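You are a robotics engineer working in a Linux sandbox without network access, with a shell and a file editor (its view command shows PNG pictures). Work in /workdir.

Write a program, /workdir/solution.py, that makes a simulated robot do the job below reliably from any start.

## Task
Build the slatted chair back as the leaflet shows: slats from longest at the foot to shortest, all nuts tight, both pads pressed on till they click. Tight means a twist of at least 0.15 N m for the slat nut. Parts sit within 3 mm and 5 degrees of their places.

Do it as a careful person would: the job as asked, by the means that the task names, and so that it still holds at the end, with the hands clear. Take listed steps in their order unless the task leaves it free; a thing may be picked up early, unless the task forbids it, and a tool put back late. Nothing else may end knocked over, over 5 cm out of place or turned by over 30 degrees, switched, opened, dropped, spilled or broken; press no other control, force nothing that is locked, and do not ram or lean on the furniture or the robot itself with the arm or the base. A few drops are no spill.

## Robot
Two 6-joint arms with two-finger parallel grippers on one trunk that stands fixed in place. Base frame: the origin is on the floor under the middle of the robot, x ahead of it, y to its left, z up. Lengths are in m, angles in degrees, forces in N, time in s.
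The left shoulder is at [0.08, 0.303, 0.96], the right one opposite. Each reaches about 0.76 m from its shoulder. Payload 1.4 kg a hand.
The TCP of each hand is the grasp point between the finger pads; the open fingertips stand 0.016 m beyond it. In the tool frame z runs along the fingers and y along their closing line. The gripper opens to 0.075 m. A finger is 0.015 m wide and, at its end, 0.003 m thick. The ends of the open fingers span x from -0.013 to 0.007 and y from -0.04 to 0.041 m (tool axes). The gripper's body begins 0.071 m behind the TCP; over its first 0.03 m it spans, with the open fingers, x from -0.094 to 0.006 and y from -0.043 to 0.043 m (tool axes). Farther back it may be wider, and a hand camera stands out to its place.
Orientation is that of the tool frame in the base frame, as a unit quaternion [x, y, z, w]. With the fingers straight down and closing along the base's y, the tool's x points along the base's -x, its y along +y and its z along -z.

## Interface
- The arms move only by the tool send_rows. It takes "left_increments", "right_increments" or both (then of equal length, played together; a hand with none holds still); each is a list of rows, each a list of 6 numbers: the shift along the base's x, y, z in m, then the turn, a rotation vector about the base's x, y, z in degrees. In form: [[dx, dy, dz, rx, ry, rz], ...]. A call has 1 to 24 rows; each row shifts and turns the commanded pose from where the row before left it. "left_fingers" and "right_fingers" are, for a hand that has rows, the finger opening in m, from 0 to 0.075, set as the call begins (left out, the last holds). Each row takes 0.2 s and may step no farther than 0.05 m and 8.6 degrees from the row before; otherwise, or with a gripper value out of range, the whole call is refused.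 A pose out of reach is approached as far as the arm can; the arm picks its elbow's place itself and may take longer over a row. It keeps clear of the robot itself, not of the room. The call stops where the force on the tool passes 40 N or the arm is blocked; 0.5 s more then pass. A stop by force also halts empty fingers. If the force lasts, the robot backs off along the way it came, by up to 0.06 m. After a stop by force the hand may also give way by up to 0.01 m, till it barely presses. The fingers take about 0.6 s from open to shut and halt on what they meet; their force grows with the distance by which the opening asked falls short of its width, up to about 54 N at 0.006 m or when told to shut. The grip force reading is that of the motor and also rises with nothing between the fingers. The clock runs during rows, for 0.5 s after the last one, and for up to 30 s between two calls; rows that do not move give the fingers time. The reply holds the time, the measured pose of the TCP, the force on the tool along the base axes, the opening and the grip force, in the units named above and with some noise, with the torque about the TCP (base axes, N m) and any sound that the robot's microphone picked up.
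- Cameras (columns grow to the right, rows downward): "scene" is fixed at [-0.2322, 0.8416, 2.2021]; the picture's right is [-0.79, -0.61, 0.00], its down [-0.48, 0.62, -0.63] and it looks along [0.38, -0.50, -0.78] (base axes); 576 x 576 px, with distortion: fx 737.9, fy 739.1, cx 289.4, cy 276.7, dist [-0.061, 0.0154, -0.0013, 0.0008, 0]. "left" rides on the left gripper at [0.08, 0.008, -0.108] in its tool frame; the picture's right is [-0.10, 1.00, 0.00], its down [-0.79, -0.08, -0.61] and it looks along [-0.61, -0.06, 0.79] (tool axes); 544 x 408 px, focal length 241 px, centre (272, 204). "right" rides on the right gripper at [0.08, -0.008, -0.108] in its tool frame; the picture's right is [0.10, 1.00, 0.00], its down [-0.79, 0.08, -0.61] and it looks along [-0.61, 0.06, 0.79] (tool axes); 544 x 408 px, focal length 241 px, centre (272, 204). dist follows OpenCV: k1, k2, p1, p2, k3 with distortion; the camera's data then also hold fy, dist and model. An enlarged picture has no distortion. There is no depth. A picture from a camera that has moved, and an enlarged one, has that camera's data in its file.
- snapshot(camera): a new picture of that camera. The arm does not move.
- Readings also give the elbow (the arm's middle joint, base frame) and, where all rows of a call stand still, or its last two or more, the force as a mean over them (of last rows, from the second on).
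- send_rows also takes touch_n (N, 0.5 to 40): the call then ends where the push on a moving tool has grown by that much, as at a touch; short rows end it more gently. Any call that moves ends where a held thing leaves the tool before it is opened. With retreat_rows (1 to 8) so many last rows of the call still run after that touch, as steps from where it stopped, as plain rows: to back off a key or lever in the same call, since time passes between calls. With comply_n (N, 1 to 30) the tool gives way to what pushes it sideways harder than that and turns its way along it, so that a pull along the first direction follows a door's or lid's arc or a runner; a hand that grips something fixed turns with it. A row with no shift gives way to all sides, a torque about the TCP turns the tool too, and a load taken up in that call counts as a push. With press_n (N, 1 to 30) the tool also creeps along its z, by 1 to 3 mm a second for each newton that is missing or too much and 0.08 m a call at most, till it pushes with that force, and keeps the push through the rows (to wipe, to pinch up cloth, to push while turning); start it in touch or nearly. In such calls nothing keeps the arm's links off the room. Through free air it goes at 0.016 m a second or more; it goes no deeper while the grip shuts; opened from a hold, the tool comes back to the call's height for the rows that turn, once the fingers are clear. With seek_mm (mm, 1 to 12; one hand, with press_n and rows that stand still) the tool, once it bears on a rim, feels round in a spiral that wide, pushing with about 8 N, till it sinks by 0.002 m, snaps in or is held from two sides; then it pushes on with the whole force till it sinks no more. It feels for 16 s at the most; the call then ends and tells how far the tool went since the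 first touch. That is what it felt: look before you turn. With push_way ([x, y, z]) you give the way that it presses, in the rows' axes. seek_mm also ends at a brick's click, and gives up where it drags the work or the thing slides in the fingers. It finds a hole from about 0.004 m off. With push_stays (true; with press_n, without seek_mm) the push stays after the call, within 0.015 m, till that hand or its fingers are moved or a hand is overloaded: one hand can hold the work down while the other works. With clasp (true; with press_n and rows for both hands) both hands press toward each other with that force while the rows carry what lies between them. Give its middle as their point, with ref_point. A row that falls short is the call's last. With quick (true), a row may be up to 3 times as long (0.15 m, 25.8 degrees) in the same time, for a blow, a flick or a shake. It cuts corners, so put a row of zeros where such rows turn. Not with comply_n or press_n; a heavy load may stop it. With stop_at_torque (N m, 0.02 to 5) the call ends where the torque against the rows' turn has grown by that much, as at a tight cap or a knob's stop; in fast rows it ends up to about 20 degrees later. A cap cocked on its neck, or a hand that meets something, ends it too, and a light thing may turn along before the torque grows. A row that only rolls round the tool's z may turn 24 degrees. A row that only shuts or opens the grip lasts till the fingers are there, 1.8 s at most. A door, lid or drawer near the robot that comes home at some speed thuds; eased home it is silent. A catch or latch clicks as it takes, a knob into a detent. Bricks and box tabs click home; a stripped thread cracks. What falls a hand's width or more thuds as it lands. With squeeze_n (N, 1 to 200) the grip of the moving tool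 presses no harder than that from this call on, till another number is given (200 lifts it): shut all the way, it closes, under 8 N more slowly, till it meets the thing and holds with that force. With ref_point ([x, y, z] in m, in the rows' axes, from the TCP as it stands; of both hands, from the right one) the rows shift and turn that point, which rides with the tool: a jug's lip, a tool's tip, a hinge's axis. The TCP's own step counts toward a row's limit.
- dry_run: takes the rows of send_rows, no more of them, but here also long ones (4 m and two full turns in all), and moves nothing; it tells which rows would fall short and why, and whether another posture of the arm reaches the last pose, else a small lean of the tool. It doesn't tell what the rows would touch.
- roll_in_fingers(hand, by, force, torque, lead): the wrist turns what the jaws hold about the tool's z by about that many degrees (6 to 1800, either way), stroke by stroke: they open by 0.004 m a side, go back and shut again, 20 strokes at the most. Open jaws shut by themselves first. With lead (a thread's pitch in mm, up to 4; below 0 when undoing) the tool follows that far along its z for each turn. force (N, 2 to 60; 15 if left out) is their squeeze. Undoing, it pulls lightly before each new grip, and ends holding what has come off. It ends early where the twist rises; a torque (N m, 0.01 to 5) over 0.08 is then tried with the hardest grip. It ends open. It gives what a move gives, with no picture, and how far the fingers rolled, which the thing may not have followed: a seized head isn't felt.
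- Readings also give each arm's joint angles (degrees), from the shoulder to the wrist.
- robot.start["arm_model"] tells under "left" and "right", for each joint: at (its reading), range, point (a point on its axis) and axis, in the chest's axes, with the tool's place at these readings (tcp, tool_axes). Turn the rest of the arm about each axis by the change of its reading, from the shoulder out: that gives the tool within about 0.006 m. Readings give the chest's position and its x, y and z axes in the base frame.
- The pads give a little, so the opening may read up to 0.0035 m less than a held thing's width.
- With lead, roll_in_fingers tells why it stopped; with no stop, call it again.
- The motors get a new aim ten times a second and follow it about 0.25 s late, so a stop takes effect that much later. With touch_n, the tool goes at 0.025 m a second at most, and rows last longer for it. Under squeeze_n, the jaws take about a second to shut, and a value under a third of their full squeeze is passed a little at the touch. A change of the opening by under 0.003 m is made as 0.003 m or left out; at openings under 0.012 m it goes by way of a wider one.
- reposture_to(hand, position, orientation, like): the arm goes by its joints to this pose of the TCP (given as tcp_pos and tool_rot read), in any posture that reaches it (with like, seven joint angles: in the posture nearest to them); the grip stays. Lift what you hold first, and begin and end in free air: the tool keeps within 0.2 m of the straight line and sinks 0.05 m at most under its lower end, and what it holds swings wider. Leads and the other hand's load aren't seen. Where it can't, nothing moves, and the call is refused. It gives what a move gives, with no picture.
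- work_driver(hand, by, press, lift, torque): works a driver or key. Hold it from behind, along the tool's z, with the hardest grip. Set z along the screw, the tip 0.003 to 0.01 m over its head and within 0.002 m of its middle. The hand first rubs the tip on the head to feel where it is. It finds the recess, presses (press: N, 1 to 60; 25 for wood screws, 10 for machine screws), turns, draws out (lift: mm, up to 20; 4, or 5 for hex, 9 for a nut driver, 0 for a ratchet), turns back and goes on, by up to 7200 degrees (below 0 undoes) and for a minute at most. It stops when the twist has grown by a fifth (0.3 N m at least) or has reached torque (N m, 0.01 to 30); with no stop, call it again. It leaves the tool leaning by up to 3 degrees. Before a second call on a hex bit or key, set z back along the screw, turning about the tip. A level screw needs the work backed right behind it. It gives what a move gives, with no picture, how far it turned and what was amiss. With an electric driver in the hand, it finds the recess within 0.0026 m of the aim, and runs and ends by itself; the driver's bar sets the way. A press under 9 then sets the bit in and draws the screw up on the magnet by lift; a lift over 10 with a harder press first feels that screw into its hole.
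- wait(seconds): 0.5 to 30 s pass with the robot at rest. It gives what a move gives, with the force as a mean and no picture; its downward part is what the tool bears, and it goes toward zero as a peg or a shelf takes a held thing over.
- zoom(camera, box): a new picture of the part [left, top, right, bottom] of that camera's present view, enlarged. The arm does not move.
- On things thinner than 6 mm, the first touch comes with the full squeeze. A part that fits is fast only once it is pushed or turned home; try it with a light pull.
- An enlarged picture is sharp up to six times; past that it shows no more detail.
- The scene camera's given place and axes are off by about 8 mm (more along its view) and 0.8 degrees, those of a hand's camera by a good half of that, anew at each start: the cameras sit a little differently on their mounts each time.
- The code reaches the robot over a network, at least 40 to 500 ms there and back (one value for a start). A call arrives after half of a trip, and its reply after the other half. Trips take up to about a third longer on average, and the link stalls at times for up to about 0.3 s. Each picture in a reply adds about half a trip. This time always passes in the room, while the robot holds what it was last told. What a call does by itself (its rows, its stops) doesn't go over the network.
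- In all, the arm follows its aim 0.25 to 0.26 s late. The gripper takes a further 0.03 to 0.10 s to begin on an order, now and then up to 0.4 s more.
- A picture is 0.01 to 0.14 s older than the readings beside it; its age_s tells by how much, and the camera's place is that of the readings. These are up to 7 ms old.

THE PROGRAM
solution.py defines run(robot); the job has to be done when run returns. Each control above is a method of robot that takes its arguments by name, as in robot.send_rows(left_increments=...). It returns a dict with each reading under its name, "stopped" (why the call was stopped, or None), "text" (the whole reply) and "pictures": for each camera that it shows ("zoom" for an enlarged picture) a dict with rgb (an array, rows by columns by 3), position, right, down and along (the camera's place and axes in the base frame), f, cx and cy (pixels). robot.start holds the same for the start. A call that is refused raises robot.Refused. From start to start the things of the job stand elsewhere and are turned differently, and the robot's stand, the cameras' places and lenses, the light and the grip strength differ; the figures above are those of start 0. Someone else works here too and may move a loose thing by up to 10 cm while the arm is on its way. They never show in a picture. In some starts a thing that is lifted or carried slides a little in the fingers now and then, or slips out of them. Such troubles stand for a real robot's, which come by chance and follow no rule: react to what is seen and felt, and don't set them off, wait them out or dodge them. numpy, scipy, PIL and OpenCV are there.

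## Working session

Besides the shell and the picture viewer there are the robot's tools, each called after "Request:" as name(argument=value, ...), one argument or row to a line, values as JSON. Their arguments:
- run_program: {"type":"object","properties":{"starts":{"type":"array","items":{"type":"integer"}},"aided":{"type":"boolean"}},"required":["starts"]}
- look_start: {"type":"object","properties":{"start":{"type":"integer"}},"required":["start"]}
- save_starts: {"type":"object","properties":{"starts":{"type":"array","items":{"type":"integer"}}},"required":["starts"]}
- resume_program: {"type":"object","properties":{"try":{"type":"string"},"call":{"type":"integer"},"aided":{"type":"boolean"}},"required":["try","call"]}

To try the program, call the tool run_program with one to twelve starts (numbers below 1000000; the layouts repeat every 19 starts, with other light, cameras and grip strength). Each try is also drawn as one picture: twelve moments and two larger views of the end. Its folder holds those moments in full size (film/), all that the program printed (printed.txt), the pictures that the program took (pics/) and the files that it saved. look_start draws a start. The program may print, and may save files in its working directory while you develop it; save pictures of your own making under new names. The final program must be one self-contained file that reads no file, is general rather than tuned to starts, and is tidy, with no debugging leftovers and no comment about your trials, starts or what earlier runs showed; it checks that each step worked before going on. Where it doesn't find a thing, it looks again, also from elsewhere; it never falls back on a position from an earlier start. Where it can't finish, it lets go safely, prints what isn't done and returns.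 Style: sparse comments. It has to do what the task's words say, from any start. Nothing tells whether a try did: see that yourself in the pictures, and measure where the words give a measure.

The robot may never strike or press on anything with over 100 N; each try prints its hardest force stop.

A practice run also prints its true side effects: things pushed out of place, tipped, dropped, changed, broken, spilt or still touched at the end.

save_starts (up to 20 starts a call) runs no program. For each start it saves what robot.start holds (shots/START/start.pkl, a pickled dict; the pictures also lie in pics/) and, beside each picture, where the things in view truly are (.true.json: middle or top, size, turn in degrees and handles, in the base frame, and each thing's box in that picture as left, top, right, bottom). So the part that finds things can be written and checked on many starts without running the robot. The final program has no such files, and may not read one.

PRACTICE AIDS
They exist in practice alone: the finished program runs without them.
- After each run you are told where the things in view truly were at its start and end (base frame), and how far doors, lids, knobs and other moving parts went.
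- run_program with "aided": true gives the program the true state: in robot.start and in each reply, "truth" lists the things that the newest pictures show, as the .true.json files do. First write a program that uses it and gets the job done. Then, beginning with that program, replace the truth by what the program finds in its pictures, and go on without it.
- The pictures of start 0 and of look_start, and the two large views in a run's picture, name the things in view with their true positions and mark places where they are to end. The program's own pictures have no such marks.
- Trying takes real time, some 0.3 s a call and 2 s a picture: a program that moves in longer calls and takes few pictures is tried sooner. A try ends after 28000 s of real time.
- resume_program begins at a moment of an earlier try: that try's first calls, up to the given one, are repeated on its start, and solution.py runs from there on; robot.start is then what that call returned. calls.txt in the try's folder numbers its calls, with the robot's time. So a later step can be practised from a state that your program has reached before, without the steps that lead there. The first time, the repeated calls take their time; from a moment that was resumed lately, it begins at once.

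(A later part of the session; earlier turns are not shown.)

```bash
cd /workdir; cat src/d_arm.py src/e_parts.py
```

```text
class Trouble(Exception):
    """A step did not work."""


class Chain:
    """The arm as its motors read it."""

    def __init__(self, start, hand):
        model, chest = start['arm_model'][hand], np.round(start['chest position'], 3)
        self.used = [j for j, axis in enumerate(model['axis']) if np.any(axis)]
        self.at = np.radians(model['at'])[self.used]
        self.low, self.high = np.radians(model['range'])[self.used].T
        self.point = np.array(model['point'])[self.used] + chest
        self.axis = unit(np.array(model['axis'])[self.used])
        self.tool = pose(Rotation.from_matrix(np.array(model['tool_axes']).T).as_matrix(), model['tcp'] + chest)

    def forward(self, q, jacobian=False):
        R, t, points, axes = np.eye(3), np.zeros(3), [], []
        for p, a, angle in zip(self.point, self.axis, q - self.at):
            points.append(R @ p + t)
            axes.append(R @ a)
            R = R @ rot(a * angle)
            t = points[-1] - R @ p
        T = pose(R, t) @ self.tool
        return (T, np.c_[np.cross(axes, T[:3, 3] - points), axes].T) if jacobian else T

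    def solve(self, T, q):
        for k in range(20):
            F, J = self.forward(q, True)
            e = gap(T, F)
            if np.abs(e).max() < 1e-6:
                return q
            d = J.T @ np.linalg.solve(J @ J.T + 1e-7 * np.eye(6), e)
            q = q + d * min(1, .6 / np.abs(d).max())
            if q[2] < 20 * DEG and k > 4:
                break
            q[2] = max(q[2], 20 * DEG)
        return None


class Arm:
    BASE, JOINTS, MOUNT, SLACK = (slice(k, k + 6) for k in range(0, 24, 6))
    USUAL = np.r_[np.zeros(18), np.array([.12, 0, 0, 0, .12, .12]) * DEG]
    SPREAD = np.r_[[8 * MM] * 3, [1 * DEG] * 3, [2.5 * DEG] * 6, [5 * MM] * 3, [.6 * DEG] * 3,
                   np.array([.06, .02, .02, .03, .06, .06]) * DEG]

    def __init__(self, link, name):
        self.link, self.name, self.chain = link, name, Chain(link.reply, name)
        self.side = 1 if name == 'left' else -1
        self.mount = shift(80, 8 * self.side, -108) @ turn(z=5.6 * self.side) @ turn(y=-37.74) @ turn(z=90)
        self.eye, self.eye_doubt = self.mount.copy(), 8
        self.errors, self.wood = self.USUAL.copy(), np.array([-.25, -.07, 5.])
        self.q, self.aim = self.chain.at.copy(), self.chain.at.copy()
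        self.play, self.way = np.zeros(6), np.zeros(6)
        self.bias, self.lag = np.zeros(6), np.array([.27, 1.1, .6, .55, .55, .5]) * DEG
        self.doubt = np.tile(np.diag([.3, .25]) ** 2, (6, 1, 1))
        self.kick = np.full((2, 6), .2 * DEG)
        self.held = self.grip = None
        self.astray = False
        self.read(link.reply)

    def read(self, reply):
        def value(key):
            return np.array(reply[f'{self.name}_{key}'])
        self.note(pose(Rotation.from_quat(value('tool_rot')).as_matrix(), value('tcp_pos')),
                  np.radians(value('joint angles'))[self.chain.used], .06)
        self.width = float(value('gripper_width')) / MM
        self.force = np.array(reply.get(f'{self.name}_mean force', value('ft_force')))

    def note(self, T, q, trust):
        """Take the joint angles from the read pose T and the rough angles q."""
        F, J = self.chain.forward(q, True)
        W = np.repeat([.1 * MM, .05 * DEG], 3) ** -2.
        q = q + np.linalg.solve((J.T * W) @ J + np.eye(6) / (trust * DEG) ** 2, J.T @ (W * gap(T, F)))
        self.q, self.play = q, np.clip(self.play + (q - self.q) / (.12 * DEG), -1, 1)

    def camera(self, q=None, play=None, errors=None):
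        q, play = (self.q, self.play) if q is None else (q, play)
        x = self.errors if errors is None else errors
        flange = self.chain.forward(q + x[self.JOINTS] - x[self.SLACK] * play)
        return nudge(np.eye(4), x[self.BASE]) @ flange @ self.mount @ nudge(np.eye(4), x[self.MOUNT])

    def tool(self, q=None):
        return self.camera(q, self.play) @ inv(self.eye)

    def joints(self, T, near=None, margin=0):
        """The motor angles that truly put the tool at T; None if it is out of reach."""
        x, chain = self.errors, self.chain
        flange = inv(nudge(np.eye(4), x[self.BASE])) @ T @ self.eye @ inv(self.mount @ nudge(np.eye(4), x[self.MOUNT]))
        offset = x[self.JOINTS] - x[self.SLACK] * self.play
        if near is None:
            dx, dy = (flange @ shift(z=-200))[:2, 3] - chain.point[0, :2]
            swing = np.arctan2(dy, dx) / DEG
            roll = (heading(flange @ turn(y=180)) - swing + 180) % 360 - 180
            if abs(roll) > 135 or np.hypot(dx, dy) > .6:
                return None
            near = np.radians([-swing * self.side, 45, 75, 60, 90, roll * self.side])
        q = chain.solve(flange, near + offset)
        if q is None:
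            return None
        q -= offset
        x, y, z = (chain.forward(q) @ shift(-38, 0, -86))[:3, 3]
        from_trunk = norm(np.maximum([x - .11, abs(y) - .41, z - .865], 0)) / MM
        low, high = np.maximum(chain.low / DEG + 1.5, [-90, -24, 27, -90, 0, -180]), np.minimum(chain.high / DEG - 1.5, 154)
        room = np.minimum(q / DEG - low, high - q / DEG) / [1, 1, 2, 1, 1, 1]
        return q if room.min() > margin and from_trunk > 130 + 2 * margin else None

    def effort(self, T, margin):
        """How awkward it is to hold the tool at T."""
        q = self.joints(T, margin=margin) if -.48 < T[2, 0] < .3 and abs(T[2, 1]) < .35 else None
        return np.inf if q is None else (q[5] / (130 * DEG)) ** 2 + (max(0, 55 - q[2] / DEG) / 25) ** 2

    def picture(self, call, **arguments):
        pictures = getattr(self.link.robot, call)(camera=self.name, **arguments)['pictures']
        picture = pictures['zoom' if call == 'zoom' else self.name]
        axes = Rotation.from_matrix(np.c_[picture['right'], picture['down'], picture['along']]).as_matrix()
        self.note(pose(axes, picture['position']) @ inv(self.mount), self.q, .3)
        return View(picture, self)

    def snapshot(self):
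        view = self.picture('snapshot')
        self.wood = view.sort_colours(self.wood)
        return view

    def zoom(self, wide, point, radius):
        P = move(inv(self.camera()), point)
        half = wide.size * np.clip(radius * MM * wide.f / max(P[2], .02) / wide.size[1], 1 / 12, 1 / 2.5)
        middle = np.clip(wide.project(P), half, wide.size - half)
        return self.picture('zoom', box=[int(v) for v in np.r_[middle - half, middle + half]])

    def look(self, point, radius):
        wide = self.snapshot()
        return [wide, self.zoom(wide, point, radius)]

    def send(self, aims, fingers=None, **options):
        frames = [self.chain.forward(q) for q in [self.aim, *aims]]
        rows = [(gap(B, A) / np.repeat([1, DEG], 3)).tolist() for A, B in itertools.pairwise(frames)]
        if fingers is not None:
            options[f'{self.name}_fingers'] = float(np.clip(fingers * MM, 0, .075))
        self.aim = np.array(aims[-1])
        reply = self.link.call('send_rows', **{f'{self.name}_increments': rows}, **options)
        if reply['stopped'] or 'out of reach' in reply['text']:
            self.forget()
            return False
        return True

    def rest(self, rows=3, **options):
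        return self.send([self.aim] * rows, **options)

    def steps(self, a, b, mm):
        e = gap(self.chain.forward(b), self.chain.forward(a))
        size = max(norm(e[:3]) / MM, norm(e[3:]) / DEG * 5, np.abs(b - a).max() / DEG * 3.5)
        n = max(1, int(np.ceil(size / mm)))
        return [a + (b - a) * (k + 1) / n for k in range(n)]

    def follow(self, path, speed=38, still=3, free=True, **options):
        """Run through the joint angles of path, aiming beyond them by as much as friction holds each joint back."""
        aims, last = [self.aim], self.q
        for q in path:
            moving = np.abs(q - last) > .03 * DEG
            self.way = np.where(moving, np.sign(q - last), self.way)
            ahead = self.bias + self.lag * self.way * np.where(moving, 1, .6)
            if np.abs(last + ahead - aims[-1]).max() > .6 * DEG:
                aims += self.steps(aims[-1], last + ahead, 38)
            aims += self.steps(aims[-1], q + ahead, speed)
            before, last = last, q
        aims = aims[1:] + aims[-1:] * still
        if not all(self.send(part, **options) for part in np.array_split(aims, (len(aims) + 23) // 24)):
            return False
        if free and still > 1 and not self.astray:
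            self.learn(before)
        return True

    def learn(self, before):
        """Update each joint's friction and sag from where it came to rest."""
        for j in np.where((self.q - before) * self.way > .1 * DEG)[0]:
            h, P = np.array([1, self.way[j]]), self.doubt[j] + np.diag([.04, .015]) ** 2
            gain = P @ h / (h @ P @ h + .2 ** 2)
            self.doubt[j] = P - np.outer(gain, h @ P)
            miss = self.aim[j] - self.q[j] - self.bias[j] - self.lag[j] * self.way[j]
            self.bias[j] += gain[0] * miss
            self.lag[j] = np.clip(self.lag[j] + gain[1] * miss, .1 * DEG, 3 * DEG)

    def forget(self):
        """The robot has changed its own aim."""
        self.aim, self.astray = self.q + self.bias, True

    def reset(self):
        """Give the robot a known aim again; only in free air."""
        self.aim, self.astray = self.q + self.bias, False
        T, like = self.chain.forward(self.aim), np.zeros(7)
        like[self.chain.used] = self.aim / DEG
        self.link.call('reposture_to', hand=self.name, position=T[:3, 3].tolist(), like=like.tolist(),
                       orientation=Rotation.from_matrix(T[:3, :3]).as_quat().tolist())

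    def line(self, start, T):
        """Joint angles along the straight line from the angles start to the pose T."""
        end = self.joints(T)
        if end is None:
            raise Trouble(f'the {self.name} hand does not reach')
        first, path = self.tool(start), []
        n = int(max(norm(T[:3, 3] - first[:3, 3]) / .075, np.abs(end - start).max() / (21 * DEG))) + 1
        for t in np.arange(1, n) / n:
            q = start + t * (end - start)
            straight = self.joints(pose(self.tool(q)[:3, :3], first[:3, 3] + t * (T - first)[:3, 3]), q)
            path.append(q if straight is None else straight)
        return path + [end]

    def go(self, *poses, **options):
        path = [self.q]
        for T in poses:
            path += self.line(path[-1], T)
        return self.follow(path[1:], **options)

    def jacobian(self, grip):
        here = self.tool() @ grip
        return np.array([gap(self.tool(self.q + 1e-3 * d) @ grip, here) for d in np.eye(6)]).T / 1e-3

    def pulse(self, step):
        """Turn joints by less than friction allows in a steady move, with a brief pull."""
        way, before, centre = np.sign(step), self.q, self.q + self.bias
        j = (way > 0).astype(int), np.arange(6)
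        self.way = np.zeros(6)
        self.send([centre + way * (self.lag + self.kick[j]) + 2.5 * step, centre])
        self.kick[j] += np.clip(way * (step - self.q + before), -.15 * DEG, .2 * DEG)

    def land(self, T, grip, beyond=3):
        """Aim with the wrist, then lower the point grip of the tool through T with the shoulder alone."""
        for tolerance in np.linspace(.22, .5, 10):
            e, J = gap(T, self.tool() @ grip), self.jacobian(grip)
            miss, step = e - J[:, 1] * e[2] / J[2, 1], np.zeros(6)
            square = abs(miss[5]) < .9 * DEG
            if square and norm(miss[:2]) < tolerance * MM:
                break
            axes, joints = ([0, 1, 2], [1, 3, 4]) if square else ([0, 1, 2, 5], [1, 3, 4, 5])
            step[joints] = np.linalg.solve(J[np.ix_(axes, joints)], e[axes])
            step[1] = 0
            self.pulse(np.clip(step, -.8 * DEG, .8 * DEG) * (np.abs(step) > .04 * DEG))
        self.way = np.zeros(6)
        self.follow([self.q + np.eye(6)[1] * (e[2] - beyond * MM) / J[2, 1]], speed=2.5, still=2, free=False)


class Link:
    def __init__(self, robot):
        self.robot, self.reply = robot, robot.start
        self.arms = [Arm(self, name) for name in ('left', 'right')]

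    def call(self, name, **arguments):
        self.reply = getattr(self.robot, name)(**arguments)
        for arm in self.arms:
            arm.read(self.reply)
        return self.reply


@dataclass(eq=False)
class Kind:
    """Lengths in mm: middle and rest are the usual heights of its outline and its bottom above the table."""
    name: str
    shape: Shape
    colour: str
    size: tuple
    middle: float
    rest: float
    period: int
    squeeze: float = 200
    yaws: tuple = (0, 180)
    tilts: tuple = (0,)
    leans: tuple = (0,)
    tips: tuple = (2.5,)

    def width(self, grip):
        return self.size[int(abs(grip[1, 0]) < .7)]

    def grips(self):
        """The ways to take it: its pose in the tool frame before and after the fingers shut, and a cost."""
        for yaw, tilt, lean, tips in itertools.product(self.yaws, self.tilts, self.leans, self.tips):
            height = tips + 6 * np.sin(abs(tilt) * DEG)
            before = shift(z=height + 33 * np.sin(abs(lean) * DEG)) @ down(yaw, tilt, lean) @ shift(z=-16)
            after = shift(z=height) @ down(yaw, tilt) @ shift(z=-16)
            yield inv(before), inv(after), (tilt / 25) ** 2 + abs(lean) / 4 + (tips - self.tips[0]) / 4


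SPINE = Kind('spine', spine_shape(), 'grey', (363, 56), 14, 0, 360, tilts=(0, 10, 20), leans=(0, -5, 5), tips=(4,))
BUFFER = Kind('buffer', buffer_shape(), 'black', (36, 32), 11, 3, 180, 20, (0, 90, 180, 270), (0, 10, 20))
NUT = Kind('nut', nut_shape(), 'grey', (25, 25), 24, 13, 45, 30, range(0, 360, 45), leans=(0, -5, 5), tips=(3.5,))
PAD = Kind('pad', pad_shape(), 'black', (74, 52), 27, 9, 180, 30, tilts=(0, 10, 20), leans=range(-15, 16, 3), tips=(3,))
SLATS = [Kind(f'{name} slat', slat_shape(length, keys), 'teal', (length, 40), 32, 21, 180,
              tilts=(0, 8, 15, 20, 25), tips=(-4, .7))
         for name, length, keys in (('extra long', 320, (-KEY_AT, KEY_AT)), ('long', 284, ()), ('medium', 248, ()),
                                    ('short', 212, ()))]


@dataclass(eq=False)
class Step:
    """One part and its seat on the spine or on the part of the step base; it meets its post travel mm above that."""
    name: str
    kind: Kind
    seat: np.ndarray
    travel: float
    rests: list
    base: 'Step' = None


def leaflet():
    """The steps in their order; rests are places on the spine where a part can wait for a new grip."""
    slat, nut = BAR_TOP + BUFFER_HEIGHT, BAR_TOP + BUFFER_HEIGHT + SLAT_HEIGHT

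    def on_slats(out, rise):
        return [shift(x, 0, nut) @ turn(z=90 * way) @ shift(out, 0, rise) @ turn(y=-(bow(out + 20) - bow(out - 20)) / 40 / DEG)
                for x in POSTS[1:] for way in (-1, 1)]
    on_bar = [shift(x + 40, 0, BAR_TOP) @ turn(z=yaw) for x in POSTS[:3] for yaw in (0, 90)]
    on_foot = [shift(-161, 0, FOOT_TOP) @ turn(z=90)]
    steps = [Step(f'buffer {k + 1}', BUFFER, shift(x, 0, BAR_TOP), POST_TOP - BAR_TOP, on_bar) for k, x in enumerate(POSTS)]
    steps += [Step(kind.name, kind, shift(x, 0, slat) @ turn(z=90), POST_TOP - slat, on_foot) for kind, x in zip(SLATS, POSTS)]
    steps += [Step(f'nut {k + 1}', NUT, shift(x, 0, nut), STUD_TOP - nut, on_slats(36, .2)) for k, x in enumerate(POSTS)]
    return steps + [Step(f'pad {k + 1}', PAD, shift(x, 0, KEY_FOOT), KEY_TOP - KEY_FOOT, on_slats(57, 2.8), steps[4])
                    for k, x in enumerate((KEY_AT, -KEY_AT))]


def recognise(views, kind, T, reach, others=(), fresh=False):
    """The best fit of a part within about reach mm of T, or None; fresh if T comes from its colour alone."""
    long = kind.size[0] > 100
    height, tilt, step = (8, 2 if long else 8, 2 if long else 15) if fresh else (3, 1 if long else 4, 0)
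    prior = spread(np.eye(3), np.array([reach, reach, height]), np.array([tilt, tilt, 10]))
    yaws = range(0, 45, 15) if kind is NUT else {-step, 0, step} | ({75, 90, 105} if fresh and kind is BUFFER else {0})
    fits = [fit(views, kind.shape, guess, prior, others, (5, 3, 1.5, 1))
            for guess in [T] + slide(views[not long], kind.shape, [T @ turn(z=yaw) for yaw in yaws], reach, others)[:3]]
    fits = [f for f in fits if f.count > 30 and f.score > .5 and colour_match(views[0], kind, f.T, others, .7 * (not fresh)) > .6]
    return max(fits, key=lambda f: f.score, default=None)


def find_spine(view, table):
    """The spine, wholly in sight anywhere in a wide picture, however wrong the camera's pose still is."""
    (inside, _), (outside, _) = SPINE.shape.probes

    def share(colour, points, poses):
        return np.prod(view.probe(colour, np.array([move(T, points) for T in poses])), 0).mean(1)
    guesses = [pose(p=(patch - view.T)[:3, 3] * far) @ patch @ shift(along, across) @ turn(z=yaw + end)
               for patch in patches(view, SPINE, table, 3) for far in np.arange(-.25, .16, .05)
               for along in range(-75, 76, 15) for across in (-10, 0, 10) for yaw in (-4, 0, 4) for end in (0, 180)]
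    if not guesses:
        return None
    scores = share('grey', inside, guesses) + share('table', outside, guesses)
    fits = [fit([view], SPINE.shape, guess, spread(np.eye(3), 20, 5), (), (10, 6, 4, 2, 1))
            for guess in slide(view, SPINE.shape, [guesses[k] for k in np.argsort(-scores)[:20]], 15)[:6]]
    fits = [f for f in fits if f.score > .55 and share('grey', inside, [f.T]) > .7
            and share('table', outside, [f.T]) > .55]
    return max(fits, key=lambda f: f.score, default=None)


class Calibration:
    """Finds the true kinematics of both arms, and the spine, from views of the spine."""

    def __init__(self, arms, spine):
        self.arms, self.spine, self.sights = arms, level(spine), []
        self.covariance = np.diag(np.r_[Arm.SPREAD, Arm.SPREAD, [.03] * 3, .1] ** 2)

    def add(self, arm, view, found):
        noise = np.linalg.inv(found.information + np.eye(6)) + spread(np.eye(3), .5, .12)
        weight = np.linalg.cholesky(np.linalg.inv(noise)).T
        self.sights.append((arm, view.q, view.play, inv(view.T) @ found.T, weight))

    def jacobian(self, arm, q, play, seen):
        """How the spine's place as seen, less its true place, changes with each unknown."""
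        here, J, first = arm.camera(q, play) @ seen, np.zeros((6, 52)), 24 * self.arms.index(arm)
        for k, d in enumerate(np.eye(24) * 1e-5):
            J[:, first + k] = gap(arm.camera(q, play, arm.errors + d) @ seen, here) / 1e-5
        J[[0, 1, 2, 5], range(48, 52)] = -1
        return gap(here, self.spine), J

    def solve(self, rounds):
        """Returns how far each view is off, in standard deviations."""
        prior = np.r_[Arm.SPREAD, Arm.SPREAD, [1] * 4] ** -2.
        for _ in range(rounds):
            H = np.diag(prior)
            b = prior * np.r_[np.ravel([Arm.USUAL - arm.errors for arm in self.arms]), np.zeros(4)]
            terms = [(weight @ e, weight @ J) for *sight, weight in self.sights for e, J in [self.jacobian(*sight)]]
            trust = np.ones(len(terms))
            for _ in range(5):
                self.covariance = np.linalg.inv(H + sum(t * J.T @ J for t, (_, J) in zip(trust, terms)))
                step = self.covariance @ (b - sum(t * J.T @ e for t, (e, J) in zip(trust, terms)))
                off = np.array([norm(e + J @ step) for e, J in terms])
                trust = 1 / (1 + (off / 4) ** 4)
            for k, arm in enumerate(self.arms):
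                arm.errors = arm.errors + step[24 * k:24 * k + 24]
            self.spine = nudge(self.spine, np.r_[step[48:51], 0, 0, step[51]])
        return off

    def doubt(self, arm, q):
        """Covariance of where the spine will be seen from the joint angles q."""
        _, J = self.jacobian(arm, q, arm.play, inv(arm.camera(q, arm.play)) @ self.spine)
        return J @ self.covariance @ J.T


def fit_fingers(arm, views):
    """Find the fingers in pictures that were all taken at the present opening."""
    eye = arm.mount @ nudge(np.eye(4), np.r_[0, 0, 0, arm.errors[Arm.MOUNT][3:]])
    for view in views:
        view.T = eye
        view.cover(eye, arm.width, None)
    shape, prior = fingers_shape(arm.width), spread(np.eye(3), 6, .3)
    guesses = slide(views[0], shape, [shift(*d * np.array([.6, 0, -.8])) for d in (-10, -5, 0, 5, 10)], 14)[:2]
    found = max((fit(views, shape, guess, prior, (), (4, 2, 1)) for guess in guesses), key=lambda f: f.score)
    if found.score < .5:
        raise Trouble(f'the {arm.name} camera does not show its fingers')
    arm.eye, arm.eye_doubt = inv(found.T) @ eye, 1
```

```bash
cd /workdir; cat src/f_job.py src/g_job.py
```

```text
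CLEAR = 68


def outline(T, length, width):
    return move(T, ring(length, width, 1, 10, n=2) * MM)


class Bench:
    """Moves the hands over the table and keeps track of what stands on it."""

    def __init__(self, robot):
        self.link = Link(robot)
        self.arms = self.left, self.right = self.link.arms
        self.spine, self.table, self.fitted = None, .74, {}

    def things(self, but=None):
        """The spine and what is on it, as shapes with their poses."""
        parts = [(step.kind.shape, self.spine @ T) for step, T in self.fitted.items() if step is not but]
        return [(SPINE.shape, self.spine)] + parts

    def raised(self, arm, T):
        """The tool pose T at a height where the hand and its load pass over everything, drawn in if need be."""
        lowest = (T @ shift(z=16))[2, 3] - 3 * MM
        if arm.held:
            lowest = min(lowest, (T @ arm.grip)[2, 3])
        clear = CLEAR + 16 * any(step.kind is PAD for step in self.fitted)
        T = pose(p=UP * max(0, self.table + clear * MM - lowest)) @ T
        inward = unit(np.r_[arm.chain.point[0, :2] - T[:2, 3], 0])
        return next((U for d in range(0, 80, 4) if arm.joints(U := pose(p=inward * d * MM) @ T) is not None), T)

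    def go(self, arm, *poses, **options):
        arrived = arm.go(*poses, **options)
        if arm.held and arm.width < arm.held.size[1] - 8:
            name, arm.held = arm.held.name, None
            raise Trouble(f'the {name} slipped out of the {arm.name} hand')
        if not arrived:
            raise Trouble(f'the {arm.name} arm was stopped on its way')

    def rise(self, arm, still=0, **options):
        here = arm.tool()
        high, halfway = self.raised(arm, here), shift(z=18) @ here
        if high[2, 3] > here[2, 3] + 6 * MM:
            poses = [halfway, high] if high[2, 3] > halfway[2, 3] and arm.joints(halfway) is not None else [high]
            self.go(arm, *poses, still=still, **options)
        if arm.astray:
            arm.reset()

    def travel(self, arm, T, still=5, **options):
        other = self.arms[arm is self.left]
        if norm((other.tool() - T)[:2, 3]) < .36 or other.tool()[1, 3] * other.side < .22:
            self.park(other)
        self.rise(arm)
        self.go(arm, self.raised(arm, T), still=still, **options)

    def park(self, arm):
        self.rise(arm)
        self.go(arm, pose(p=[.22, .58 * arm.side, np.clip(arm.tool()[2, 3], .88, .93)]) @ down(50 * arm.side), still=0)

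    def look_over(self, arm, points, **options):
        """A wide picture, from high up, that has the points clear of the fingers as far as can be."""
        choices, middle = [], points.mean(0)
        for yaw, tilt, lean, back in itertools.product(range(-90, 91, 45), (0, 10, 20), (-8, 0, 8), (0, .04, .08, .14)):
            R = down(yaw, tilt, lean)
            eye = R @ arm.eye
            ray = eye[:3, :3] @ [0, -.42, 1]
            p = middle - eye[:3, 3] + ray * (self.table + .17 + eye[2, 3] - middle[2]) / ray[2]
            T = pose(p=p + back * unit(np.r_[arm.chain.point[0, :2] - p[:2], 0])) @ R
            P = move(inv(T @ arm.eye), points)
            worst = np.maximum(np.abs(P[:, 0]) / P[:, 2], np.abs(P[:, 1] / P[:, 2] + .44) / .34).max()
            choices.append((max(worst, .85) + abs(yaw) / 900 + abs(lean) / 200 + tilt / 400 + back, T))
        for _, T in sorted(choices, key=lambda choice: choice[0]):
            if T[0, 3] > .2 and arm.joints(T, margin=4) is not None:
                self.travel(arm, T, **options)
                return arm.snapshot()
        raise Trouble(f'the {arm.name} camera has no view of that place')

    def search_spine(self, arm, **options):
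        spots = [(.41, 0), (.48, .04), (.34, .04), (.41, -.1), (.41, .12), (.54, 0), (.27, 0)]
        places = [self.spine] * (self.spine is not None) + [pose(p=[*spot, self.table]) @ turn(z=90) for spot in spots]
        for place in places:
            view = self.look_over(arm, outline(place, 400, 130), **options)
            if found := find_spine(view, self.table):
                return view, found
        raise Trouble('the spine is not to be seen')

    def calibrate(self):
        self.park(self.left)
        self.park(self.right)
        calibration = None
        for arm in self.arms:
            view, found = self.search_spine(arm, fingers=40)
            calibration = calibration or Calibration(self.arms, found.T)
            calibration.add(arm, view, found)
            calibration.solve(3)
            self.spine, self.table = calibration.spine, calibration.spine[2, 3]
            views, candidates = [], self.viewpoints(arm)
            for _ in range(14):
                doubts = [calibration.doubt(arm, q) for q in candidates]
                k = int(np.argmax([np.linalg.slogdet(P + spread(np.eye(3), .5, .12))[1] for P in doubts]))
                self.go(arm, arm.tool(candidates.pop(k)), still=5)
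                view, P = arm.snapshot(), doubts[k] + spread(np.eye(3), 1, .3)
                views.append(view)
                guess = slide(view, SPINE.shape, [calibration.spine], min(30, 3 * np.trace(P[:3, :3]) ** .5 / MM))
                found = fit([view], SPINE.shape, (guess or [calibration.spine])[0], 4 * P, (), (8, 5, 3, 2, 1))
                if found.score < .62:
                    found = find_spine(view, self.table)
                if found:
                    calibration.add(arm, view, found)
                    off = calibration.solve(2)
                if sum(sight[0] is arm for sight in calibration.sights) > 10:
                    break
            fit_fingers(arm, [arm.zoom(view, (arm.tool() @ shift(z=4))[:3, 3], 30)] + views)
        self.spine, self.table = calibration.spine, calibration.spine[2, 3]
        if len(off) < 16 or np.mean(off > 5) > .2:
            raise Trouble('the views of the spine do not agree')

    def viewpoints(self, arm):
        """Joint angles of many different poses from which the camera sees most of the spine."""
        random, found = np.random.default_rng(1), []
        landmarks = move(self.spine, np.c_[np.r_[POSTS, -160], np.zeros(5), np.full(5, 20)] * MM)
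        for _ in range(4000):
            offset = random.uniform([-.2, -.12, .115], [.02, .3, .19]) * [1, arm.side, 1]
            T = pose(p=self.spine[:3, 3] + offset) @ down(*random.uniform([-110, -12, -10], [110, 28, 10]))
            P = move(inv(T @ arm.eye), landmarks)
            in_sight = (np.abs(P[:, 0]) < P[:, 2]) & (P[:, 1] > -.72 * P[:, 2]) & (P[:, 1] < 0)
            if in_sight.sum() > 3 and T[0, 3] > .22 and (q := arm.joints(T, margin=4)) is not None:
                found.append(q)
            if len(found) == 50:
                break
        return found

    def see_spine(self, arm, views, reach=4):
        """Take the spine's pose afresh from these pictures."""
        others = self.things()[1:] + ([(arm.held.shape, arm.tool() @ arm.grip)] if arm.held else [])
        flat = pose(p=[*self.spine[:2, 3], self.table]) @ turn(z=heading(self.spine))
        for reach in (reach, 30):
            guesses = [flat] if reach < 5 else slide(views[0], SPINE.shape, [flat @ turn(z=a) for a in range(-9, 10, 3)], reach, others)
            prior = spread(np.eye(3), np.array([reach, reach, 2]), np.array([.4, .4, reach / 4]))
            for guess in guesses[:3]:
                guess = pose(p=[*guess[:2, 3], self.table]) @ turn(z=heading(guess))
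                found = fit(views, SPINE.shape, guess, prior, others, (5, 3, 1.5, 1))
                if found.score > .55 and found.count > 80:
                    self.spine = found.T
                    return
        raise Trouble('the spine is not where it was')

    def see_grip(self, arm, views):
        """Take the held part's pose in the fingers afresh from these pictures."""
        kind, tool = arm.held, arm.tool()
        prior = spread(tool, np.array([4, .8, 4]), np.array([2, 8, 10 if kind is NUT else 1.5]))
        guesses = [tool @ arm.grip @ turn(z=yaw) for yaw in ((0, -15, 15) if kind is NUT else (0,))]
        guesses += slide(views[-1], kind.shape, guesses, 8)[:1]
        views = views if kind in SLATS else views[-1:]
        found = max((fit(views, kind.shape, guess, prior, self.things(), (4, 2.5, 1.5, 1)) for guess in guesses), key=lambda f: f.score)
        if found.score < .45:
            raise Trouble(f'the {kind.name} is not to be seen in the {arm.name} hand')
        spin = round(heading(inv(found.T) @ tool @ arm.grip) / kind.period) * kind.period
        arm.grip = inv(tool) @ found.T @ turn(z=spin)


def cheapest(options):
    return min(options, key=lambda option: option[0], default=(np.inf, None, None))


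class Job(Bench):
    def __init__(self, robot):
        super().__init__(robot)
        self.steps, self.done = leaflet(), []
        self.last_seen, self.waiting = {}, None

    def seat(self, step):
        return self.spine @ self.fitted.get(step.base, np.eye(4)) @ step.seat

    def holding(self, arm, T, width, margin, but=None):
        """The effort of the tool pose T, unless the hand would touch the assembly there."""
        effort = arm.effort(T, margin)
        if effort < np.inf:
            points = move(T, hand_points(width))
            if any(shape.touches(move(inv(U), points), .3) for shape, U in self.things(but)):
                return np.inf
        return effort

    def placing(self, arm, kind, grip, place, margin=2, turning=False):
        """The easiest way to put a held part at place: its effort and the part's pose."""
        options = []
        for yaw in range(0, 360, kind.period):
            T = place @ turn(z=yaw) @ inv(grip)
            effort = self.holding(arm, T, kind.width(grip) + 8, margin)
            if effort < np.inf:
                effort += arm.effort(shift(z=25) @ T, margin)
                effort += sum(arm.effort(T @ turn(z=roll), 0) / 2 for roll in (-50, 50) if turning)
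            options.append((effort, place @ turn(z=yaw)))
        return cheapest(options)

    def seating(self, arm, step, grip, margin=2):
        return self.placing(arm, step.kind, grip, self.seat(step), margin, step.kind is NUT)

    def picks(self, kind, T, view=None):
        """The ways to take a part that lies at T, each with its cost."""
        for arm, (before, after, cost) in itertools.product(self.arms, kind.grips()):
            tool, opening = T @ inv(before), kind.width(before) + 16
            cost += self.holding(arm, tool, opening, 1)
            if cost < np.inf:
                yield cost + (8 * self.crowding(view, kind, T, tool, opening) if view else 0), arm, before, after

    def crowding(self, view, kind, T, tool, opening):
        """How much of the room that the fingertips need is not seen to be free."""
        P = move(tool, np.array([(x, side * (opening / 2 + y), 16) for side in (-1, 1) for x in (-8, 0, 8) for y in (-3, 1, 5)]) * MM)
        (table, seen), (board, _) = view.probe('table', P), view.probe('board', P)
        taken = 1 - np.maximum(table, board * (P[:, 2] > self.table + 10 * MM))
        seen &= ~view.hidden(P, [(kind.shape, T)])
        return np.where(seen, taken, .1).mean()

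    def onward(self, step):
        """The places where the part can wait, each with the cost of taking it from there to its seat."""
        found = []
        for rest in step.rests:
            T, corners = self.spine @ rest, ring(*step.kind.size, 5, 5) * MM
            if not any(shape.touches(move(inv(U) @ T, corners), 1) for shape, U in self.things()):
                costs = [cost + 2 * self.seating(arm, step, after)[0] for cost, arm, before, after in self.picks(step.kind, T) if cost < 3]
                found += [(min(costs), rest)] if min(costs, default=np.inf) < np.inf else []
        return found

    def relaying(self, arm, step, grip, onward, margin=2):
        return cheapest((cost + effort, inv(self.spine) @ T) for cost, rest in onward
                        for effort, T in [self.placing(arm, step.kind, grip, self.spine @ rest, margin)])

    def plan(self, step, T, view):
        """The best hand and grip for a part at T, with a change of grip on the way if that is needed."""
        picks = sorted(self.picks(step.kind, T, view), key=lambda pick: pick[0])[:24]
        best = cheapest((cost + 2 * self.seating(arm, step, after)[0], arm, before, after) for cost, arm, before, after in picks)
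        if picks and best[0] > picks[0][0] + 8:
            onward = self.onward(step)
            best = cheapest([best] + [(cost + 5 + self.relaying(arm, step, after, onward)[0], arm, before, after)
                                      for cost, arm, before, after in picks[:10]])
        return best

    def sightings(self, kind):
        """Yields loose parts of this kind with the picture that shows them, looking farther and farther afield."""
        start = self.last_seen.get(kind.colour if kind in SLATS else kind, self.origin + [.02, .33 if kind in SLATS else -.33])
        spots = [self.origin + [x, y] for x in (-.07, .1) for y in np.arange(-.48, .5, .16)]
        for spot in [start] + sorted(spots, key=lambda spot: norm(spot - start)):
            arm = self.arms[int(spot[1] < 0)]
            size = (360, 100) if kind in SLATS else (140, 140)
            wide = self.look_over(arm, outline(pose(p=[*spot, self.table]), *size), fingers=0)
            for T in patches(wide, kind, self.table, 6):
                T = centred(wide, kind, T) if kind in SLATS else T
                if any(step.kind.colour == kind.colour and norm((self.spine @ U - T)[:2, 3]) < .03 for step, U in self.fitted.items()):
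                    continue
                if colour_match(wide, kind, T, self.things(), 0) > .5:
                    views = [wide, arm.zoom(wide, (T @ shift(z=8))[:3, 3], min(70, kind.size[0] + 10))]
                    if found := recognise(views, kind, T, 12, self.things(), fresh=True):
                        yield found.T, wide

    def pick(self, step):
        kind, waiting, self.waiting = step.kind, self.waiting, None
        for T, view in [(self.spine @ waiting, None)] if waiting is not None else self.sightings(kind):
            cost, arm, before, *_ = self.plan(step, T, view)
            if cost < np.inf:
                break
        else:
            raise Trouble(f'no {kind.name} is to be seen within reach')
        self.last_seen[kind.colour if kind in SLATS else kind] = T[:2, 3] if waiting is None else self.last_seen.get(kind, T[:2, 3])
        for _ in range(3):
            hover = self.raised(arm, T @ inv(before))
            self.travel(arm, hover, fingers=kind.width(before) + 16)
            views = arm.look((T @ shift(z=8))[:3, 3], min(55, kind.size[0] + 5))
            found = recognise(views, kind, T, 8, self.things())
            if not found:
                raise Trouble(f'the {kind.name} is not where it was')
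            T, looker = found.T, arm
            cost, arm, before, *after = self.plan(step, T, views[0])
            if cost == np.inf:
                raise Trouble(f'there is no way to take the {kind.name}')
            if arm is looker and norm(gap(T @ inv(before), arm.tool())[3:]) < 30 * DEG:
                break
        else:
            self.travel(arm, T @ inv(before), fingers=kind.width(before) + 16)
        self.grasp(arm, kind, T @ inv(before), kind.width(before))
        arm.held, arm.grip = kind, after[0]
        return arm

    def grasp(self, arm, kind, tool, width):
        above = shift(z=22) @ tool
        self.go(arm, above if arm.joints(above) is not None else self.raised(arm, tool), fingers=width + 16)
        self.go(arm, tool, speed=8)
        if arm.tool()[2, 3] > tool[2, 3] + 3.5 * MM:
            raise Trouble(f'the fingers do not get down beside the {kind.name}')
        arm.rest(2, fingers=0, squeeze_n=kind.squeeze)
        if not -5 < arm.width - width < 3:
            arm.rest(2, fingers=width + 16)
            raise Trouble(f'the fingers did not close on the {kind.name}')

    def release(self, arm):
        arm.held = None
        arm.rest(2, fingers=arm.width + 10)
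        self.rise(arm, still=5)

    def pull_spine(self):
        """Draw the spine towards the robot, so that both hands reach its posts."""
        self.origin = self.spine[:2, 3].copy()
        far = min(100, self.spine[0, 3] / MM - 300)
        if far < 20:
            return
        view = self.look_over(self.right, outline(shift(-far / 2 - 30) @ self.spine, 380, far + 60))
        for far in np.arange(far, 0, -10):
            rim = move(shift(-far - 12) @ self.spine, np.c_[np.r_[-170, -140, POSTS, 160], np.r_[-50, -50, [-28] * 5], np.zeros(7)] * MM)
            table, seen = view.probe('table', rim)
            if seen.sum() > 3 and table[seen].mean() > .7:
                break
        options = []
        for x in POSTS[:3] + 40:
            for cost, arm, before, _ in self.picks(SPINE, self.spine @ shift(x)):
                tool = self.spine @ shift(x) @ inv(before)
                options.append((cost + abs(x) / 30 + arm.effort(shift(-far - 8) @ tool, 1), arm, inv(self.spine) @ tool))
        cost, arm, hold = cheapest(options)
        if cost == np.inf:
            raise Trouble('the spine is out of reach')
        self.travel(arm, self.spine @ hold, fingers=75)
        self.see_spine(arm, [arm.snapshot()])
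        self.grasp(arm, SPINE, self.spine @ hold, SPINE.size[1])
        hold = inv(self.spine) @ arm.tool()
        self.go(arm, shift(-far - 8, 0, 2) @ self.spine @ hold, speed=10, free=False)
        self.spine = arm.tool() @ inv(hold)
        self.go(arm, arm.tool(), free=False)
        self.release(arm)
        self.see_spine(arm, [arm.snapshot()], 10)

    def sight(self, arm, step):
        """Look at the held part and at what it is to go onto."""
        views = arm.look((arm.tool() @ arm.grip @ shift(z=3))[:3, 3], 45 if step.kind is PAD else 32)
        self.see_grip(arm, views)
        self.see_spine(arm, views)
        if step.base:
            others = self.things(step.base) + [(arm.held.shape, arm.tool() @ arm.grip)]
            found = fit(views, step.base.kind.shape, self.spine @ self.fitted[step.base], spread(self.spine, 1, np.array([1, 1, 2])), others)
            if found.score > .5:
                self.fitted[step.base] = inv(self.spine) @ found.T

    def relay(self, arm, step):
        """Put the part down on the assembly, from where a hand can take it better."""
        cost, rest, *_ = self.relaying(arm, step, arm.grip, self.onward(step), 0)
        if cost == np.inf:
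            raise Trouble(f'there is nowhere to put the {step.kind.name} down')
        self.travel(arm, self.spine @ rest @ inv(arm.grip))
        self.sight(arm, step)
        self.go(arm, shift(z=12) @ self.spine @ rest @ inv(arm.grip))
        self.go(arm, shift(z=-1.5) @ self.spine @ rest @ inv(arm.grip), speed=5, free=False)
        self.waiting = inv(self.spine) @ arm.tool() @ arm.grip
        self.release(arm)

    def fetch(self, step):
        """Returns the hand that holds the part in such a way that it can seat it."""
        for _ in range(3):
            arm = next((arm for arm in self.arms if arm.held), None) or self.pick(step)
            self.rise(arm, still=4)
            self.see_grip(arm, arm.look((arm.tool() @ arm.grip)[:3, 3], 45 if step.kind is PAD else 32))
            if self.seating(arm, step, arm.grip, .5)[0] < np.inf:
                return arm
            self.relay(arm, step)
        raise Trouble(f'no hand can bring the {step.kind.name} to its seat')

    def insert(self, arm, step):
        """Bring the held part over its post and lower it until it has gone on."""
        spin = inv(self.seat(step)) @ self.seating(arm, step, arm.grip, 0)[1]

        def place(height):
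            return shift(z=step.travel + height) @ self.seat(step) @ spin

        def tool(height):
            return place(height) @ inv(arm.grip)
        self.travel(arm, tool(0))
        self.sight(arm, step)
        self.go(arm, tool(20))
        deeper = 0
        for _ in range(8):
            self.go(arm, tool(11))
            self.go(arm, tool(4), speed=4, still=4)
            self.sight(arm, step)
            ray = (arm.tool() @ arm.grip - arm.camera())[:3, 3]
            arm.land(place(0), inv(arm.tool()) @ pose(p=-ray / ray[2] * deeper * MM) @ arm.tool() @ arm.grip)
            self.go(arm, tool(-9), speed=3, free=False)
            self.sight(arm, step)
            deeper = (arm.tool() @ arm.grip - place(0))[2, 3] / MM
            if deeper < -4:
                return self.go(arm, tool(-step.travel - 3), speed=4, free=False)
        raise Trouble(f'the {step.kind.name} does not go on')

    def check(self, arm, step):
        """Look whether the part sits at its seat."""
        views = arm.look((self.seat(step) @ shift(z=6))[:3, 3], 45 if step.kind is PAD else 32)
        self.fitted[step] = inv(self.spine) @ self.seat(step)
        self.see_spine(arm, views)
        del self.fitted[step]
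        found = recognise(views, step.kind, self.seat(step), 3, self.things())
        if not found:
            raise Trouble(f'the {step.kind.name} is not on its seat')
        off = gap(found.T, self.seat(step))
        if norm(off[:3]) > 2.8 * MM or norm(off[3:5]) > 4.5 * DEG:
            raise Trouble(f'the {step.kind.name} does not sit well')
        self.fitted[step] = inv(self.spine) @ found.T

    def mount(self, step):
        arm = self.fetch(step)
        self.insert(arm, step)
        self.release(arm)
        self.check(arm, step)
```

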